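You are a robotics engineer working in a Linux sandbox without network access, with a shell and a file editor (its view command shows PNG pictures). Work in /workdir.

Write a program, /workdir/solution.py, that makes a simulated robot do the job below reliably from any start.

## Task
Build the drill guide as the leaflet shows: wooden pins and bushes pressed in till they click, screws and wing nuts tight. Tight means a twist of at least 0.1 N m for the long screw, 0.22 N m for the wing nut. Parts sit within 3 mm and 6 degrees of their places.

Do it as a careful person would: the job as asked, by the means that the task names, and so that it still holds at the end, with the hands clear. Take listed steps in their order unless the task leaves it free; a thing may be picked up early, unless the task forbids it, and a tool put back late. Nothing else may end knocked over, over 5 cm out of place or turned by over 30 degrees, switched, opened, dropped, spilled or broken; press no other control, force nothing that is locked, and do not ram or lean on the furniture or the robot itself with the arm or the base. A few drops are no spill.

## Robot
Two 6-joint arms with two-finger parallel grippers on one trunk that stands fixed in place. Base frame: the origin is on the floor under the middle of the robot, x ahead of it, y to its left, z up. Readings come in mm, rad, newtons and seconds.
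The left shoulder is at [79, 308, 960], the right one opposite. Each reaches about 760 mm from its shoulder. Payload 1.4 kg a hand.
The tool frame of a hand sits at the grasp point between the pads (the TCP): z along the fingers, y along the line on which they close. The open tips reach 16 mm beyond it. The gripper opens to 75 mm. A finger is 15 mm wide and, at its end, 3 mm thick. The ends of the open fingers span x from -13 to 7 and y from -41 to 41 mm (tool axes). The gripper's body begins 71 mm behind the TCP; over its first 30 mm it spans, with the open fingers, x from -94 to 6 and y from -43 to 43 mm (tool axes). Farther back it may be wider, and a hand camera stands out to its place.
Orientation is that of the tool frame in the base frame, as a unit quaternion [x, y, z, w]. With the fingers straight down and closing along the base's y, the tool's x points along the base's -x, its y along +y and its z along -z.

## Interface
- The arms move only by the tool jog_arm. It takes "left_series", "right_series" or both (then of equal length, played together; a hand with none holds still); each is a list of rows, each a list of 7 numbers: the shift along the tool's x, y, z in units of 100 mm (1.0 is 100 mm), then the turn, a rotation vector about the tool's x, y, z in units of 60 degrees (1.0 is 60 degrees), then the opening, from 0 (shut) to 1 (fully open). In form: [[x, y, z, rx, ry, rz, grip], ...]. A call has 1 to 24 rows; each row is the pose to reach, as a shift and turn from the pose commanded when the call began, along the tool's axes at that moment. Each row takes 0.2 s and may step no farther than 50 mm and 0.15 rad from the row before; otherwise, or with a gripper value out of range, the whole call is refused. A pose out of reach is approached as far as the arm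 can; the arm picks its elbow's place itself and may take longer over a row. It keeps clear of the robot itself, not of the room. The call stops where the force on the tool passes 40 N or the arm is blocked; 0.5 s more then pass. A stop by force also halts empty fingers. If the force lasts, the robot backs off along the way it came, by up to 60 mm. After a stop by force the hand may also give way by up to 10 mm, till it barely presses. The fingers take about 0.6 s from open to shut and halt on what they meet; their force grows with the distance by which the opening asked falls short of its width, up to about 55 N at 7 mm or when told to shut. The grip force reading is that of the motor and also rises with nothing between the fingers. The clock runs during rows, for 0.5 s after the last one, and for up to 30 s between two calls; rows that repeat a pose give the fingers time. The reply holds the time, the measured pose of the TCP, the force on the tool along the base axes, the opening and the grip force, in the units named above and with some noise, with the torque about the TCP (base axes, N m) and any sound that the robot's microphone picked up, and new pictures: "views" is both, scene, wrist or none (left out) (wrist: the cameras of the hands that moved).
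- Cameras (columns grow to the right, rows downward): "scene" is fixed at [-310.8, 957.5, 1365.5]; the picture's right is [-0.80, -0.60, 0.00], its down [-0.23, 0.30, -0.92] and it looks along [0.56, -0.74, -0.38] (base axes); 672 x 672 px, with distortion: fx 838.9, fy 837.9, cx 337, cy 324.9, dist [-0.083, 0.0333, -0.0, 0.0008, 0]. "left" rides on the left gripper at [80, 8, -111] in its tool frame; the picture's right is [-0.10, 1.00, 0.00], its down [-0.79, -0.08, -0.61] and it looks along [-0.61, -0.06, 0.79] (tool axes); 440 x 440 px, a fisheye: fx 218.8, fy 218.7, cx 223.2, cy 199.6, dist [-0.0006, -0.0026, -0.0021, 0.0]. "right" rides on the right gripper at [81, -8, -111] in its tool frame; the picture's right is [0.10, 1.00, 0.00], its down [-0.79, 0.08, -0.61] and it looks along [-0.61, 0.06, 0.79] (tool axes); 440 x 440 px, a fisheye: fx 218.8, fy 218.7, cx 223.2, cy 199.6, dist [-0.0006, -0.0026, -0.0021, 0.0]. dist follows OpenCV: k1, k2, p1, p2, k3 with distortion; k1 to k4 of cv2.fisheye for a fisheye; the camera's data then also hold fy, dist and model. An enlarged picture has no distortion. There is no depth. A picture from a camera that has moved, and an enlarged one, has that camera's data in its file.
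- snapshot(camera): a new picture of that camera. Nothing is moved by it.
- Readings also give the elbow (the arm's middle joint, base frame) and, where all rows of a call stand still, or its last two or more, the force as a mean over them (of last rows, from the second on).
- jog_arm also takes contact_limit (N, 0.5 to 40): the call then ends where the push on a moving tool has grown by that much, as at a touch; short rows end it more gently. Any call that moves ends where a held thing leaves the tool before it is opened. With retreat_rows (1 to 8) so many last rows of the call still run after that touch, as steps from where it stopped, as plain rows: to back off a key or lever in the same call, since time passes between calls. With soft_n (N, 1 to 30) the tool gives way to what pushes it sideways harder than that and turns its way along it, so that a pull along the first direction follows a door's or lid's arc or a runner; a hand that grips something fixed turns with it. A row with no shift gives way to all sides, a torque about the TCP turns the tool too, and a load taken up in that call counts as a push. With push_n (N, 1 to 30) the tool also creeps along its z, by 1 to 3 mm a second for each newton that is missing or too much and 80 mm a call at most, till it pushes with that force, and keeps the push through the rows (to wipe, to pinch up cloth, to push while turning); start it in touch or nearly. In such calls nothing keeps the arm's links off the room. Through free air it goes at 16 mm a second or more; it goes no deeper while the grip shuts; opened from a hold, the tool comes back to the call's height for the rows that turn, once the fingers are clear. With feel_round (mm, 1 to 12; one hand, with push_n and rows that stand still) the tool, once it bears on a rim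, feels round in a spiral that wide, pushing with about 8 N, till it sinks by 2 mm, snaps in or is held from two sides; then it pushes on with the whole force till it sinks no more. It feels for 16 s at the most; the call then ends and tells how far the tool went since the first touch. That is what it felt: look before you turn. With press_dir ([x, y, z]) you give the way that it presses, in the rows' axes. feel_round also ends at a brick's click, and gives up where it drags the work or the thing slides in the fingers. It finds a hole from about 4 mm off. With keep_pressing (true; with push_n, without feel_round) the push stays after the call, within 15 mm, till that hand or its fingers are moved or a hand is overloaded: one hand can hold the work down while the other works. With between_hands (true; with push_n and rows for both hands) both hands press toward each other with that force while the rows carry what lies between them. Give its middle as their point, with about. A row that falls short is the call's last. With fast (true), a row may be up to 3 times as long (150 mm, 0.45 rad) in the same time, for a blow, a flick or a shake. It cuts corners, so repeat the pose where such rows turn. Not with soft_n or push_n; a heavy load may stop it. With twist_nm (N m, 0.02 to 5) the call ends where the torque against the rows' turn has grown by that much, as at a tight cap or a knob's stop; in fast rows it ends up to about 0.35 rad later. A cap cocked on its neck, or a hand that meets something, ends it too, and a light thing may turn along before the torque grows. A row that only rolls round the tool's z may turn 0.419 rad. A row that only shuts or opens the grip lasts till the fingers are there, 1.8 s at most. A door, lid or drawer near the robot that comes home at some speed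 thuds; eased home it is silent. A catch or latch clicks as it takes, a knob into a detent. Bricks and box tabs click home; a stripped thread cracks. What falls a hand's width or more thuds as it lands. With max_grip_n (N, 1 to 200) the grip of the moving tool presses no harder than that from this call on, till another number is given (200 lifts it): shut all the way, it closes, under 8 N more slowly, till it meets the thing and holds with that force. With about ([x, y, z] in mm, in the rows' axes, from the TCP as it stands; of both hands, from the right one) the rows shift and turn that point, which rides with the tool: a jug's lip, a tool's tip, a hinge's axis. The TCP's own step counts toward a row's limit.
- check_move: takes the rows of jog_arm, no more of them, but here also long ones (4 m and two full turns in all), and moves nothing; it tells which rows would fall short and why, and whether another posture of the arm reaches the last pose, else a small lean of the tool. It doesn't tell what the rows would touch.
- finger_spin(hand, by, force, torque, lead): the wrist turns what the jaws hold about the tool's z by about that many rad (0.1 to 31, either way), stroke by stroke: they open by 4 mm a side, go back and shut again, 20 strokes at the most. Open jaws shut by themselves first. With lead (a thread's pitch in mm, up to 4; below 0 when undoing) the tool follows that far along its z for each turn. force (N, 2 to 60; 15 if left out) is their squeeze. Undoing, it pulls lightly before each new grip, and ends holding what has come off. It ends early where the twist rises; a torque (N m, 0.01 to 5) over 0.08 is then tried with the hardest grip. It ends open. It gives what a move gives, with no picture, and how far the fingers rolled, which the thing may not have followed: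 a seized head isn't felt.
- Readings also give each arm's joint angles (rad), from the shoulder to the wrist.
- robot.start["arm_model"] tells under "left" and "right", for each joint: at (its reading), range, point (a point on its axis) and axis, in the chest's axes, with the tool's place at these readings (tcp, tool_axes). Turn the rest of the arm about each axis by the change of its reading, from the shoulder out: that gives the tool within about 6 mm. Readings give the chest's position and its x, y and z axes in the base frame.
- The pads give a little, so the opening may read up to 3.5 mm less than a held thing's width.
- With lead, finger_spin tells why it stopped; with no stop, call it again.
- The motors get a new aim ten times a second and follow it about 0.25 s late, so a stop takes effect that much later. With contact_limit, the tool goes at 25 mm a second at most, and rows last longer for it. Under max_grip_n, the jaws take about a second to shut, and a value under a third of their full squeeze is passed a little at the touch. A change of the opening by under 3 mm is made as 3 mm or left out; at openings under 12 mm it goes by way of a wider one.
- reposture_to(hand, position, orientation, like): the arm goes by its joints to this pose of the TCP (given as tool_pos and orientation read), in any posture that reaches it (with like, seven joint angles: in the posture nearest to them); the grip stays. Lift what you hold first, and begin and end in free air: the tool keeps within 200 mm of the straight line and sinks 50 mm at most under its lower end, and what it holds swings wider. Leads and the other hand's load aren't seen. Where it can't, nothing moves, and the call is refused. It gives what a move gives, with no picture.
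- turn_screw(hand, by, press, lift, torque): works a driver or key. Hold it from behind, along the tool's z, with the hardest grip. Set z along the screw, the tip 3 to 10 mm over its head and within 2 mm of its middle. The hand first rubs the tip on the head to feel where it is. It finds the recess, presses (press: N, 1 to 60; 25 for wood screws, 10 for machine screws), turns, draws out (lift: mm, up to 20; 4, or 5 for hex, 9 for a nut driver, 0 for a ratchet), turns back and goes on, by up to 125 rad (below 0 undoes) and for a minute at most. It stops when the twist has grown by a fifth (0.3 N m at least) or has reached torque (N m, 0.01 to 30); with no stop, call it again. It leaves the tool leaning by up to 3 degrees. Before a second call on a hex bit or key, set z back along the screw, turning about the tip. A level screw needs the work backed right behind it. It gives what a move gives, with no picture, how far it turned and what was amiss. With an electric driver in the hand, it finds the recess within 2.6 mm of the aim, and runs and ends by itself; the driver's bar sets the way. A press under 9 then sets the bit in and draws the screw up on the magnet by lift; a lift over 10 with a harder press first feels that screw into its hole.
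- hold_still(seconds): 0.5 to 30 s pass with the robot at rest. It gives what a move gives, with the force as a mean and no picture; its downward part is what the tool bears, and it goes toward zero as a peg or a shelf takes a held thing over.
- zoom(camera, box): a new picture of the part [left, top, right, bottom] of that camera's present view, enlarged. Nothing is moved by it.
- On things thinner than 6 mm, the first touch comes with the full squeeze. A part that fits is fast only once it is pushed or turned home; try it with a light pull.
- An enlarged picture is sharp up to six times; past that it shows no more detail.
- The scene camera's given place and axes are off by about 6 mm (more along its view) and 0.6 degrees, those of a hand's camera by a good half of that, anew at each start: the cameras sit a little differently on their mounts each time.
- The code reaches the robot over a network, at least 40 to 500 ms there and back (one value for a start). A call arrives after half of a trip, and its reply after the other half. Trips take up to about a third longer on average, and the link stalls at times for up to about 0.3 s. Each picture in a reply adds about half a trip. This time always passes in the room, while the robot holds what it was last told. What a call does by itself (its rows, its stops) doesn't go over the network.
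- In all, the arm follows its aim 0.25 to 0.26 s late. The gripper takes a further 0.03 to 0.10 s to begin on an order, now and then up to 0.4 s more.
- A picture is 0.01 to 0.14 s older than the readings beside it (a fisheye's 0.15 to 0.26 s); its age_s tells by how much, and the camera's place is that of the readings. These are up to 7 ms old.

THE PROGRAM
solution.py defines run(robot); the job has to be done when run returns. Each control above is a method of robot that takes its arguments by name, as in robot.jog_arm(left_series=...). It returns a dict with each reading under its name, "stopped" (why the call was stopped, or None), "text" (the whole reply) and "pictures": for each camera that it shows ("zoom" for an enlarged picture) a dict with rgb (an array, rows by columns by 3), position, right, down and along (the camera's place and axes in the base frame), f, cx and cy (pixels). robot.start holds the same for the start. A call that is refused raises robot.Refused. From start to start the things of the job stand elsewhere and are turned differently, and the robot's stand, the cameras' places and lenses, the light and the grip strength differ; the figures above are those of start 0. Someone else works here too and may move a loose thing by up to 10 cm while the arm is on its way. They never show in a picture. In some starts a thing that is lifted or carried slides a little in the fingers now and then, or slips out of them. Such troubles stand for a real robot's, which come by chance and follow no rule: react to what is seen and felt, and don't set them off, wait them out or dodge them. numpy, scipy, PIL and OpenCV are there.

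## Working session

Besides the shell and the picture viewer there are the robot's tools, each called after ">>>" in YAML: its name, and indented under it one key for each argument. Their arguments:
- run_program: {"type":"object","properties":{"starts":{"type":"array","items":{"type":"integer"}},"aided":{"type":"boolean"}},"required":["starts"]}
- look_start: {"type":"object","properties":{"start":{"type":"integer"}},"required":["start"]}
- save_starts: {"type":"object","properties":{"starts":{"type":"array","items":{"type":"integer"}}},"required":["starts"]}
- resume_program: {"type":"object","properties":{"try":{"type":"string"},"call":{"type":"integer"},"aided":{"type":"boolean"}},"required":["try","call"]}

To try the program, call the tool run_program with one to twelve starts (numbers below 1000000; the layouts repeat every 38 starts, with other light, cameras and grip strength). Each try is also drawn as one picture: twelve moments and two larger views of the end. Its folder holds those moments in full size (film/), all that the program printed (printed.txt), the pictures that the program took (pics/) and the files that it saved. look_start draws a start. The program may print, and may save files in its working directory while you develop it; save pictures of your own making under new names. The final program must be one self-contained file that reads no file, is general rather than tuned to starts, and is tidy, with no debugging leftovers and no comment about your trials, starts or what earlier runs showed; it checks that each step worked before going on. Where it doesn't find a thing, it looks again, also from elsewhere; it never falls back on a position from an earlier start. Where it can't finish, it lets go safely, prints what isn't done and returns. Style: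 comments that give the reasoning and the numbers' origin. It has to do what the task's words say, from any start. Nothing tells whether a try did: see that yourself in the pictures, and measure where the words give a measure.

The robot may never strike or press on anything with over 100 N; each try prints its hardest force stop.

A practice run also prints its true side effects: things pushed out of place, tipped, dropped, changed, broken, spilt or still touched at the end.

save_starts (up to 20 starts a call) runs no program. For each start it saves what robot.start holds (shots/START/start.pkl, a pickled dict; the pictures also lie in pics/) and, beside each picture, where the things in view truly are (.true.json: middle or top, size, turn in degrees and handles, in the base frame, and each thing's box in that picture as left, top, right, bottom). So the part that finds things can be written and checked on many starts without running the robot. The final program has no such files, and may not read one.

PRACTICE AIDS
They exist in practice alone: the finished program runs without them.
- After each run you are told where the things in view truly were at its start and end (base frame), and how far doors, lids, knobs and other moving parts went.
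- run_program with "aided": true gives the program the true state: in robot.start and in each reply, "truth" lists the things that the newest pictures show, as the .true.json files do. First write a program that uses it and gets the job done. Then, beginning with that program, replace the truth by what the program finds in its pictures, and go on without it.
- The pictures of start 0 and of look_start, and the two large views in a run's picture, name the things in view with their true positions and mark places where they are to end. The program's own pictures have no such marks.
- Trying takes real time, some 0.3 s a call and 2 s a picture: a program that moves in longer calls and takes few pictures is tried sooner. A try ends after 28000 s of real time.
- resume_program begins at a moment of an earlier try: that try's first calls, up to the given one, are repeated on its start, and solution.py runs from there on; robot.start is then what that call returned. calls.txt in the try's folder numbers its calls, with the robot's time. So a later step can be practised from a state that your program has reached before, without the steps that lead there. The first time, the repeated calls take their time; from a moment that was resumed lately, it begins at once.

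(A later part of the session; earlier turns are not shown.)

```bash
cd /workdir; ls; wc -l src/*; cat build.py; cat solution.py
```

```text
build.py
dev
montage.py
pics
runs
shots
solution.py
src
start0
   199 src/10_geometry.py
    70 src/20_bench.py
   305 src/30_arm.py
   200 src/40_views.py
   155 src/45_fit.py
   222 src/50_cell.py
   215 src/55_survey.py
   205 src/60_parts.py
   205 src/65_grasps.py
   180 src/70_handling.py
   299 src/75_seating.py
   124 src/78_turning.py
   177 src/80_staging.py
   140 src/85_board.py
   122 src/88_search.py
   120 src/90_job.py
  2938 total
import glob,sys
src=''.join(open(f).read() for f in sorted(glob.glob('/workdir/src/[0-9]*.py')))
open('/workdir/dev/main.py','w').write(src.rstrip()+'\n')
import sys; sys.path.insert(0,'/workdir/dev')
import ex
from ex import *
def run(robot):
    kept={}
    def no_turning(cell,thing): kept[thing]=thing.pose; return True
    def build(cell,seat):
        main.build_in(cell,seat)
        if kept:
            t,T=kept.popitem(); t.pose=T
    main.tighten_screw=no_turning; ex.build_in=build
    trial(robot,tries=6,cap=3700)
```

```bash
cd /workdir; cat src/10_geometry* src/20_bench* src/30_arm*
```

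```text
"""Builds the drill guide of the leaflet with two soft arms and their hand cameras."""
import copy
import functools
import itertools

import cv2
import numpy as np
from scipy.ndimage import binary_fill_holes, map_coordinates, median_filter
from scipy.optimize import least_squares
from scipy.spatial import ConvexHull
from scipy.spatial.transform import Rotation

# ======================================================================================
# Poses: 4 x 4 matrices in mm
# ======================================================================================

X, Y, Z = np.eye(3)


class Trouble(Exception):
    """A step did not work out; the text says what was seen or felt."""


class NoWay(Trouble):
    """A hand cannot get to a pose without meeting something."""


class Lost(Trouble):
    """A part is not where it is thought to be."""

    def __init__(self, thing, how):
        super().__init__(f"the {thing.kind} {how}")
        thing.lost = True


def note(*what):  # DEV
    pass  # DEV


def unit(v):
    return v / np.maximum(np.linalg.norm(v, axis=-1, keepdims=True), 1e-12)


def turn(vector):
    return cv2.Rodrigues(np.array(vector, float))[0]


def turn_vector(axes):
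    return Rotation.from_matrix(axes[:3, :3]).as_rotvec()


def pose(position=(0, 0, 0), axes=np.eye(3)):
    T = np.eye(4)
    T[:3, :3], T[:3, 3] = axes, position
    return T


def flat_pose(x, y, z, yaw=0.0):
    return pose((x, y, z), turn(Z * yaw))


def inverse(T):
    """A true inverse: with the transpose, rounding errors would triple at each update of a pose."""
    return np.linalg.inv(T)


def place(T, points):
    return np.asarray(points, float) @ T[:3, :3].T + T[:3, 3]


def shifted(T, shift):
    return pose(T[:3, 3] + shift, T[:3, :3])


def swung(T, centre, vector):
    """T turned by a rotation vector about a point."""
    R = turn(vector)
    return pose(centre + R @ (T[:3, 3] - centre), R @ T[:3, :3])


def blend(A, B, share):
    rotation = turn(turn_vector(A[:3, :3].T @ B[:3, :3]) * share)
    return pose(A[:3, 3] + share * (B[:3, 3] - A[:3, 3]), A[:3, :3] @ rotation)


def gap(A, B):
    """Distance in mm and angle in rad between two poses."""
    cosine = (np.trace(A[:3, :3].T @ B[:3, :3]) - 1) / 2
    return np.linalg.norm(A[:3, 3] - B[:3, 3]), np.arccos(np.clip(cosine, -1, 1))


def heading(v):
    return np.arctan2(v[1], v[0])


def hand_axes(yaw, lean):
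    """Tool axes with the fingers down, leant away from the camera, then turned (degrees)."""
    return turn(Z * np.radians(yaw)) @ turn(-Y * np.radians(lean)) @ np.diag([-1.0, 1.0, -1.0])


# ======================================================================================
# Solids: unions of convex pieces, with the edges that a camera would see
# ======================================================================================

def circle(radius, z, x=0.0, y=0.0, count=32):
    a = np.arange(count) * 2 * np.pi / count
    return np.c_[x + radius * np.cos(a), y + radius * np.sin(a), np.full(count, float(z))]


def lathe(*profile, x=0.0, y=0.0):
    """Corners of a turned piece, from (diameter, height) pairs."""
    return np.vstack([circle(diameter / 2, z, x, y) for diameter, z in profile])


def block(xs, ys, zs):
    return np.array(list(itertools.product(xs, ys, zs)), float)


def faces_of(corners):
    return np.unique(ConvexHull(corners).equations.round(6), axis=0)


def skin(corners, spacing):
    """Points spread over the surface of a convex piece."""
    points = []
    for a, b, c in corners[ConvexHull(corners).simplices]:
        count = int(np.ceil(max(np.linalg.norm([b - a, c - a, c - b], axis=1)) / (spacing / 2)))
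        points += [a + (b - a) * i / count + (c - a) * j / count
                   for i in range(count + 1) for j in range(count + 1 - i)]
    points = np.vstack([corners, points])
    return np.vstack([corners, points[np.unique((points / spacing).round(), axis=0, return_index=True)[1]]])


def screened(points, eye, pieces, slack=0.15):
    """Which points a convex piece (given by its faces) hides from the eye.

    The way from such a point to the eye has come in by all back faces before it leaves by a front one.
    """
    hidden, points = np.zeros(len(points), bool), np.vstack([points.T, np.ones(len(points))])
    for faces in pieces:
        end = faces[:, :3] @ eye + faces[:, 3] + slack
        front = faces[end > 0] @ points + slack
        behind = np.nonzero((front < 0).all(0))[0]
        if len(behind):
            front, back = front[:, behind], np.maximum(faces[end <= 0] @ points[:, behind] + slack, 1e-9)
            enter = (back / (back - end[end <= 0, None])).max(0, initial=0)
            hidden[behind[enter < (front / (front - end[end > 0, None])).min(0, initial=1)]] = True
    return hidden


class Solid:
    """A shape. Holes are drawn on it as rings (x, y, z, diameter, +1 on top or -1 below)."""

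    def __init__(self, pieces, rings=(), spacing=1.2):
        self.parts, self.corners = pieces, np.vstack(pieces)
        self.skin = np.vstack([skin(piece, 4 * spacing) for piece in pieces])
        self.pieces = [faces_of(piece) for piece in pieces]
        self.low, self.high = self.corners.min(0), self.corners.max(0)
        self.middle = (self.low + self.high) / 2
        self.radius = np.linalg.norm(self.corners - self.middle, axis=1).max()
        edges = []
        for piece in pieces:
            hull = ConvexHull(piece)
            for i, k in itertools.product(range(len(hull.simplices)), range(3)):
                j = hull.neighbors[i, k]
                first, second = hull.equations[[i, j], :3]
                if i < j and first @ second < 0.9999:
                    a, b = piece[np.delete(hull.simplices[i], k)]
                    edges.append((a, b, first, second, first @ second < 0.8))
        for x, y, z, diameter, side in rings:
            rim = circle(diameter / 2, z, x, y, 20)
            edges += [(a, b, Z * side, Z * side, True) for a, b in zip(rim, np.roll(rim, 1, 0))]
        rows = []
        for a, b, first, second, sharp in edges:
            count = int(np.ceil(np.linalg.norm(b - a) / spacing))
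            rows += [np.r_[a + (b - a) * (i + 0.5) / count, unit(b - a), first, second, sharp]
                     for i in range(count)]
        self.samples = np.array(rows)

    @staticmethod
    def joined(members):
        """Several (solid, pose) pairs as one shape to look for."""
        whole = copy.copy(SOLIDS["washer"])
        whole.pieces = [faces @ inverse(T) for solid, T in members for faces in solid.pieces]
        whole.samples = np.vstack([np.c_[place(T, solid.samples[:, :3]),
                                         (solid.samples[:, 3:12].reshape(-1, 3, 3) @ T[:3, :3].T).reshape(-1, 9),
                                         solid.samples[:, 12]] for solid, T in members])
        return whole

    def edges(self, eye):
        """Points and directions on the outline and on the sharp edges that face the eye."""
        point, along, first, second = np.split(self.samples[:, :12], 4, axis=1)
        facing = [((eye - point) * normal).sum(1) > 0 for normal in (first, second)]
        seen = (facing[0] ^ facing[1]) | (facing[0] & (self.samples[:, 12] > 0))
        point, along = point[seen], along[seen]
        seen = ~screened(point, eye, self.pieces) if len(self.pieces) > 1 else slice(None)
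        return point[seen], along[seen]


# ======================================================================================
# The bench and its parts, measured from pictures
# ======================================================================================
# All places are in the bench's frame, which is tied to the wooden racks that are fixed on
# the mat: x away from the robot, y to its left, z up from the floor. Where each arm stands
# in this frame is part of its calibration.

MAT = 742.0
TABLE = 730.0
MAT_X, MAT_Y = (320.0, 860.0), (-562.0, 338.0)

# Holes as (x, y, z, diameter), in the frame of what they are drilled in.
RACK_HOLES = np.array([(405, 168 + 40 * i, 756, 13) for i in range(4)]
                      + [(460, 188 + 40 * i, 756, 13) for i in range(3)]
                      + [(525, 162, 758, 6), (525, 204, 758, 6)], float)
BOARD_HOLES = np.array([(40, y, 21, d) for y, d in ((-80, 6), (-48, 10), (48, 10), (80, 6))], float)
PLATE_HOLES = np.array([(-13, 32 * i, 12, 12.2) for i in range(-3, 4)]
                       + [(10, y, 12, d) for y, d in ((-80, 6.8), (-48, 10.6), (48, 10.6), (80, 6.8))]
                       + [(11, 0, 12, 8.6)], float)
FENCE_HOLES = np.array([(0, y, 20, d) for y, d in ((-80, 6.6), (-48, 10.6), (48, 10.6), (80, 6.6))], float)


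def rings(holes):
    return [(*hole, 1) for hole in holes]


# Each part has its origin in the middle of its lowest face, and z pointing up as built in.
WING = ((6.3, 1.7), (11.5, 3.7), (19.2, 13.9), (19.2, 19.8), (12.7, 20.9), (6.7, 11.4))  # (radius, height)
BUSH = [lathe((9, 0), (11.5, 1), (11.5, 11)), lathe((18, 11), (18, 21))]
SOLIDS = {
    "board": Solid([block((-65, 65), (-180, 180), (3, 21))]
                   + [lathe((8, 21), (8, 49.2), (6.4, 50), y=y) for y in (-155, 155)], rings(BOARD_HOLES), 2.5),
    "fence": Solid([block((-15, 15), (-180, 180), (0, 20))], rings(FENCE_HOLES), 2.5),
    "plate": Solid([block((-25, 25), (-114, 114), (0, 12))], rings(PLATE_HOLES), 2.5),
    "pin": Solid([lathe((7.5, 0), (10, 2), (10, 42), (7.5, 44))]),
    "screw": Solid([lathe((5, 0), (6, 0.8), (6, 38)), lathe((11, 38), (11, 40.5), (9, 42))]),
    "blue bush": Solid(BUSH, [(0, 0, 21, 5.7, 1), (0, 0, 0, 5.7, -1)]),
    "red bush": Solid(BUSH, [(0, 0, 21, 7.7, 1), (0, 0, 0, 7.7, -1)]),
    "stop block": Solid([block((-24.5, 24.5), (-18, 18), (0, 20))], [(0, 0, 20, 9.8, 1), (0, 0, 0, 9.8, -1)]),
    "washer": Solid([lathe((24, 0), (24, 2))], [(0, 0, 2, 8.4, 1)]),
    "wing nut": Solid([lathe((15.8, 0), (15.8, 10.5))]
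                      + [np.array([(x, side * r, z) for r, z in WING for x in (-1.9, 1.9)]) for side in (-1, 1)],
                      [(0, 0, 10.5, 8.6, 1), (0, 0, 0, 8.6, -1)]),
    "index pin": Solid([lathe((6, 0), (7.7, 1.5), (7.7, 11)), lathe((12, 11), (12, 25.5)),
                        lathe((20, 25.5), (20, 36.8), (14, 41))]),
}

WEIGHTS = {"fence": 1.5, "plate": 3.0}  # N; the other parts are too light to make the arm sag

WASHER_PLACES = [(475, -362, 752), (475, -422, 752)]
HOLDERS = {"pin": [(525, 246, MAT), (525, 288, MAT)], "washer": WASHER_PLACES}  # in a rack and on pegs
SUPPORTS = [block((312, 1000), (-570, 1200), (690, TABLE)), block(MAT_X, MAT_Y, (TABLE, MAT))]
RACKS = [block((391, 419), (148, 308), (MAT, 756)), block((446, 474), (168, 288), (MAT, 756)),
         block((511, 539), (100, 308), (MAT, 758))]
FURNITURE = RACKS + [
    *[lathe((14, MAT), (14, z), x=x, y=y) for x, y, z in WASHER_PLACES],  # the washers' pegs
    *[lathe((7, z), (7, z + 8), x=x, y=y) for x, y, z in WASHER_PLACES],
    block((625, 685), (118, 318), (MAT, 812)),  # the tool stand and its two drivers, which turn at a touch
    lathe((44, 812), (44, 955), x=655, y=178),
    lathe((68, 812), (68, 1005), x=655, y=260),
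    np.vstack([block((665, 900), (-325, 100), (MAT,)), block((770, 900), (-325, 100), (1030,))]),  # the leaflet
    block((560, 657), (343, 454), (TABLE, 752)),  # the tray and the other kit behind it
    block((680, 900), (330, 480), (TABLE, 900)),
    block((-200, 1000), (-800, -595), (0, 1500)),  # the wall
]
RACK_SHAPES = Solid(RACKS, spacing=10)
BENCH = Solid(RACKS + [block(MAT_X, MAT_Y, (TABLE, MAT))] + [lathe((24, z), (24, z + 2), x=x, y=y) for x, y, z in WASHER_PLACES],
              rings(RACK_HOLES), 4)


# ======================================================================================
# The arms
# ======================================================================================

# Joint ranges and link lengths are those of robot.start["arm_model"], written for the six
# joints that move: base yaw, shoulder, elbow, wrist pitch, wrist yaw, roll.
JOINT_LOW = np.array([-2.5, -1.536, -1.536, -1.536, -1.536, -2.059])
JOINT_HIGH = np.array([2.5, 2.059, 1.483, 1.536, 1.536, 2.059])
JOINT_AXES = np.array([Z, Y, Y, Y, Z, X])
LINKS = np.array([(20, 0, 0), (0, 0, 264), (245, 0, 60), (74, 0, 0), (0, 0, 0), (166.3, 0, -44)], float)
TOOL_AXES = np.array([[0, 0, 1.0], [0, 1, 0], [-1, 0, 0]])
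STIFFNESS = np.array([72, 72, 72, 9, 8, 10.0])  # N m per rad, from pressing on the mat
FLEX = 0.25  # mm per N: by so much the readings go on down when the tool is held up
LINK_MASSES = np.array([0, 1.4, 1.0, 0.45, 0.4, 0.7])  # kg, rough: they only shape the sag


def chain(q):
    """The frame of each link at its joint, and last the tool's pose, from the arm's foot."""
    frames, R, p = [], np.eye(3), np.zeros(3)
    for angle, axis, link in zip(q, JOINT_AXES, LINKS):
        R = R @ turn(axis * angle)
        frames.append(pose(p, R))
        p = p + R @ link
    return frames + [pose(p, R @ TOOL_AXES)]


def joints_for(T):
    """Joint angles for a tool pose (or a stack of them), elbow up. Out of reach, the arm is stretched."""
    wrist = T[..., :3, 3] - 166.3 * T[..., :3, 2] - 44 * T[..., :3, 0]
    yaw = np.arctan2(wrist[..., 1], wrist[..., 0])
    cos, sin = np.cos(yaw)[..., None], np.sin(yaw)[..., None]
    outward, sideways = cos * T[..., 0, :3] + sin * T[..., 1, :3], cos * T[..., 1, :3] - sin * T[..., 0, :3]
    side, roll = np.arcsin(np.clip(sideways[..., 2], -1, 1)), np.arctan2(sideways[..., 0], sideways[..., 1])
    pitch = np.arctan2(-T[..., 2, 2], outward[..., 2])
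    out, up = np.hypot(wrist[..., 0], wrist[..., 1]) - 20 - 74 * np.cos(pitch), wrist[..., 2] + 74 * np.sin(pitch)
    upper, fore = 264, np.hypot(245, 60)
    bend = np.arccos(np.clip((out ** 2 + up ** 2 - upper ** 2 - fore ** 2) / (2 * upper * fore), -1, 1))
    shoulder = np.arctan2(out, up) - np.arctan2(fore * np.sin(bend), upper + fore * np.cos(bend))
    elbow = bend - np.arctan2(245, 60)
    return np.stack([yaw, shoulder, elbow, pitch - shoulder - elbow, side, roll], -1)


def weight_torques(q):
    """What the arm's own weight puts on each joint, N m."""
    frames = chain(q)
    origins = np.array([frame[:3, 3] for frame in frames]) / 1000
    weights = np.outer(LINK_MASSES, -9.81 * Z)
    moments = np.cross((origins[:-1] + origins[1:]) / 2, weights)
    about_joints = np.cumsum(moments[::-1], 0)[::-1] - np.cross(origins[:-1], np.cumsum(weights[::-1], 0)[::-1])
    return np.array([frame[:3, :3] @ axis @ m for frame, axis, m in zip(frames, JOINT_AXES, about_joints)])


def levers(q):
    """How far (m) the fingertips move for one rad of each joint."""
    frames = chain(q)
    tip = place(frames[-1], 12 * Z)
    return np.array([np.cross(frame[:3, :3] @ axis, tip - frame[:3, 3]) for frame, axis in zip(frames, JOINT_AXES)]) / 1000


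USUAL_TORQUES = weight_torques([0, 0.7, -0.2, 0.9, 0, 0])  # at work over the mat


def off_shelf(x, z):
    """The distance from the shelf that the arms stand on: it ends 90 mm ahead of their feet and 90 mm under them."""
    return np.hypot(np.maximum(x - 90, 0), np.maximum(z + 90, 0))


def finger_pieces(opening):
    """The two fingers as convex pieces in the tool's frame: a blunt tip, a wedge and a long heel.

    The tips end at 16 mm, but are felt to touch about 1 mm sooner.
    """
    sections = [(17, -5, 3), (-11, -30, 7.5), (-35, -54, 17), (-48, -96, 22), (-71, -96, 28)]  # z, back edge, thickness
    return [np.vstack([block((back, 6.5), side * (opening / 2 + np.array([0, thick])), (z,))
                       for z, back, thick in piece])
            for side in (-1, 1) for piece in (sections[:2], sections[1:3], sections[2:])]


HAND_PIECES = [block((-96, 8), (-45, 45), (-88, -66)), block((-74, -14), (-30, 30), (-205, -88))]
CAMERA_PIECES = [np.array([(x, y, z) for x, z in ((82, -137), (99, -124), (87, -106), (70, -119)) for y in (-22, 22)], float),
                 block((-14, 72), (-14, 14), (-128, -116))]

# An arm's errors: its foot's place (3), joint zeros (6), sag per N m (6), the camera's seat
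# (3 + 3) and the foot's tilt (2). The spreads follow the figures given for the robot.
ERROR_SPREAD = np.r_[150, 150, 3, [0.02] * 6, 1e-5, 0.0015, 0.0015, 0.008, 0.008, 1e-5,
                     [3.5] * 3, [0.007] * 3, [0.012] * 2]


class Arm:
    """One arm. Its methods take and give true poses in the bench's frame."""

    def __init__(self, robot, name, latest):
        self.robot, self.name, self.latest = robot, name, latest
        self.side = 1 if name == "left" else -1
        self.foot = np.array([60.0, 300.0 * self.side, 960.0])
        self.errors = np.zeros(len(ERROR_SPREAD))
        self.lens = {key: value for key, value in robot.start["pictures"][name].items() if key != "rgb"}
        self.mount = inverse(self.read_pose()) @ shifted(camera_pose(self.lens), -self.foot)
        self.mat_colour = np.zeros(3)  # as this hand's camera renders it
        self.opening, self.aim = 75.0, self.read_pose()
        self.adrift = False  # then the aim is only roughly the pose that is commanded
        self.held, self.hold = None, None  # what the fingers hold, and its pose in the tool's frame
        self.span, self.taken_from = 0.0, None  # the opening with which it was taken, and how it lay
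        self.free = 0.0  # the upward force that is read with nothing borne
        self.heard = ""  # the sounds that came with this arm's moves
        self.barred = []  # poses that it has failed to get to in the present step

    # ---- between readings and truth

    def read(self, what):
        return self.latest[f"{self.name}_{what}"]

    def read_pose(self):
        axes = Rotation.from_quat(self.read("orientation")).as_matrix()
        return pose(np.array(self.read("tool_pos")) - self.foot, axes)

    def base(self):
        return self.foot + self.errors[:3]

    def stand(self, errors):
        return pose(self.foot + errors[:3], turn((*errors[21:23], 0)))

    def flange(self, q, torques, errors):
        return self.stand(errors) @ chain(q + errors[3:9] + errors[9:15] * torques)[-1]

    def seat(self, errors):
        return pose(errors[15:18], turn(errors[18:21]))

    def true_pose(self, reading):
        q = joints_for(reading)
        return self.flange(q, weight_torques(q), self.errors)

    def joints(self, T):
        """The joint readings at which the tool truly is at T."""
        q = joints_for(inverse(self.stand(self.errors)) @ T) - self.errors[3:9]
        return q - self.errors[9:15] * weight_torques(q)

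    def pose(self):
        return self.true_pose(self.read_pose())

    def eye(self):
        """The camera's true pose in the tool's frame."""
        return self.mount @ self.seat(self.errors)

    def width(self):
        return self.read("gripper_width")

    def slack(self, T):
        """How far (rad) the joints stay from their limits and from a straight elbow at T.

        The wrist also has to keep off the robot's shelf and the other arm at rest; 150 mm count as 1 rad.
        """
        q = joints_for(inverse(self.stand(self.errors)) @ T)
        read = q - self.errors[3:9] - self.errors[9:15] * USUAL_TORQUES
        straight = np.minimum(q[..., 2], read[..., 2]) + np.arctan2(245, 60) - 0.25
        x, y, z = np.moveaxis(T[..., :3, 3] - 166.3 * T[..., :3, 2] - 44 * T[..., :3, 0] - self.base(), -1, 0)
        room = np.minimum(off_shelf(x, z), np.hypot(np.maximum(x - 311, 0), np.maximum(self.side * (y - 35) + 590, 0)))
        return np.min([np.minimum(read - JOINT_LOW, JOINT_HIGH - read).min(-1), straight, (room - 50) / 150], 0)

    def is_barred(self, T):
        return any(distance < 40 and angle < 0.2 for distance, angle in (gap(T, other) for other in self.barred))

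    def off_body(self, T):
        """The room (mm) that is left at T between the hand and the robot's own shelf and feet.

        check_move shows that it keeps the camera's middle 40 mm from them, and the hand, with the
        fingers wide open, 20 mm. The camera keeps 50 mm higher still, or the shelf would block its view.
        """
        x, y, z = place(self.aim_for(T), np.vstack([self.mount[:3, 3], HAND_PIECES[0], *finger_pieces(75)])).T
        z[0] -= 50
        room = np.minimum(off_shelf(x, z), np.hypot(x, y) - 50)
        return min(room[0] - 40, room[1:].min() - 20)

    # ---- moving

    def call(self, control, **arguments):
        reply = getattr(self.robot, control)(**arguments)
        self.latest.update(reply)
        self.heard += f"{reply.get('heard') or ''} "
        if reply.get("heard"):  # DEV
            note("HEARD", reply["heard"])  # DEV
        if self.held and self.opening == 0 and abs(self.width() - self.span) > 2.5:
            self.span = self.width()
            self.anchor()
            raise Lost(self.held, "has slipped in the fingers" if self.span > 1.5 else "has slipped out of the fingers")
        return reply

    def jog(self, rows, **options):
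        return self.call("jog_arm", **{f"{self.name}_series": rows}, **options)

    def send(self, aims, **options):
        """Runs through aims, given as the poses that would be read. Returns why it stopped early, if it did."""
        path = [self.aim]
        for aim in aims:
            distance, angle = gap(path[-1], aim)
            count = int(np.ceil(max(distance / 48, angle / 0.146) / (3 if options.get("fast") else 1)))
            path += [blend(path[-1], aim, i / count) for i in range(1, count)] + [aim]
        for first in range(1, len(path), 24):
            steps = inverse(self.aim) @ path[first:first + 24]
            reply = self.jog([[*(T[:3, 3] / 100).tolist(), *(turn_vector(T) / np.radians(60)).tolist(),
                               self.opening / 75] for T in steps], **options)
            if reply["stopped"] or "out of reach" in reply["text"]:
                self.anchor()
                return reply["stopped"] or "a pose was out of reach"
            self.aim = path[first + len(steps) - 1]
        if self.adrift:
            self.anchor()
        return None

    def anchor(self):
        """Makes the present pose the commanded one, where that is no longer known."""
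        try:
            self.call("reposture_to", hand=self.name, position=self.read("tool_pos"),
                      orientation=self.read("orientation"), like=self.read("joint angles"))
            self.adrift = False
        except self.robot.Refused:  # too close to the robot's own body
            self.adrift = True
        self.aim = self.read_pose()

    def aim_for(self, T, push=0.0):
        """What to aim at for the tool to be at T and to push down there (N)."""
        q = self.joints(T)
        return chain(q - levers(q) @ Z * push / STIFFNESS)[-1]

    def line(self, goal, step=20.0, swing=0.12):
        start = self.pose()
        distance, angle = gap(start, goal)
        count = int(np.ceil(max(distance / step, angle / swing, 1)))
        return [blend(start, goal, (i + 1) / count) for i in range(count)]

    def follow(self, poses, wait=2, **options):
        """Runs through poses, bearing what is held. The rows of waiting let the arm come to rest."""
        weight = WEIGHTS.get(self.held.kind, 0) if self.held else 0
        aims = [self.aim_for(T, -weight) for T in poses]
        return self.send(aims + aims[-1:] * wait, **options)

    def aim_moved(self, shift, push=0.0):
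        """The aim moved on by a shift (mm) and by more downward push (N).

        Sideways shifts go mostly to the soft wrist joints: the friction of shoulder and elbow
        would swallow them, and in touch they then change the downward push least.
        """
        arms = levers(joints_for(self.read_pose()))
        yields = arms / STIFFNESS[:, None]
        force = np.linalg.solve(arms.T @ yields, np.multiply(shift, (1, 1, 0)) / 1000) - push * Z
        return chain(joints_for(shifted(self.aim, Z * shift[2])) + yields @ force)[-1]

    def nudge(self, shift=(0, 0, 0), push=0.0, rows=1, wait=2):
        goal = self.aim_moved(shift, push)
        return self.send([blend(self.aim, goal, min((i + 1) / rows, 1)) for i in range(rows + wait)])

    def wiggle(self, *radii):
        """Circles the aim round its place. In touch that is a sideways force of 1 N for 4 mm."""
        return self.send([self.aim_moved(point) for radius in radii for point in circle(radius, 0, count=6)] + [self.aim] * 2)

    def trim(self, goal, across=0.6, up=1.5, tries=5):
        """Takes out the few mm by which friction and sag leave the tool off a pose."""
        for _ in range(tries):
            miss = goal[:3, 3] - self.pose()[:3, 3]
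            off = np.array([np.hypot(*miss[:2]) > across] * 2 + [abs(miss[2]) > up])
            if not off.any() or self.nudge(np.clip(miss * off * 0.9, -6, 6)):
                break

    def rise(self, height):
        """Straight up, slowly, as the fingers or the part may still be between things. Friction swallows the first 5 mm."""
        steps = [shifted(self.pose(), Z * dz) for dz in np.arange(height + 5, 1, -4.0)[::-1]]
        self.follow([T for T in steps if self.slack(T) > 0] or [self.pose()])

    def relax(self):
        """Takes the push off, so that the arm does not spring when it lets go, but stays in touch."""
        load = self.bearing() - self.free
        if load > 2:
            rest, rows = shifted(self.read_pose(), Z * FLEX * (load - 1)), int(load / 4) + 2
            self.send([blend(self.aim, rest, min((i + 1) / rows, 1)) for i in range(rows + 1)])

    def bearing(self):
        """The upward force on the tool. It is good to about 1 N; the sideways ones are not."""
        return self.read("contact_force")[2]

    def twist(self):
        """The torque (N m) of the roll joint. Its lag behind the aim tells that better than the reading."""
        return STIFFNESS[5] * turn_vector(inverse(self.read_pose()) @ self.aim)[2]

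    def grip(self, opening, **options):
        """Moves the fingers alone and returns the opening that they reach."""
        self.opening = float(np.clip(opening, 0, 75))
        self.jog([[0.0] * 6 + [self.opening / 75]] * 3, **options)
        return self.width()

    # ---- looking

    def snapshot(self):
        return View(self, self.robot.snapshot(camera=self.name)["pictures"][self.name])

    def close_up(self, points, margin=6.0):
        """An enlarged picture that holds the given points, with a margin in mm."""
        local = place(inverse(self.pose() @ self.eye()), np.atleast_2d(points))
        pixels = project(self.lens, local)
        half = np.ptp(pixels, axis=0).max() / 2 + margin * self.lens["f"] / np.linalg.norm(local, axis=1).min()
        half = np.clip(half, 37, 150)  # a box of 74 px is the sixfold enlargement
        centre = np.clip((pixels.min(0) + pixels.max(0)) / 2, half, 439 - half)
        box = np.r_[centre - half, centre + half].tolist()
        return View(self, self.robot.zoom(camera=self.name, box=box)["pictures"]["zoom"])
```

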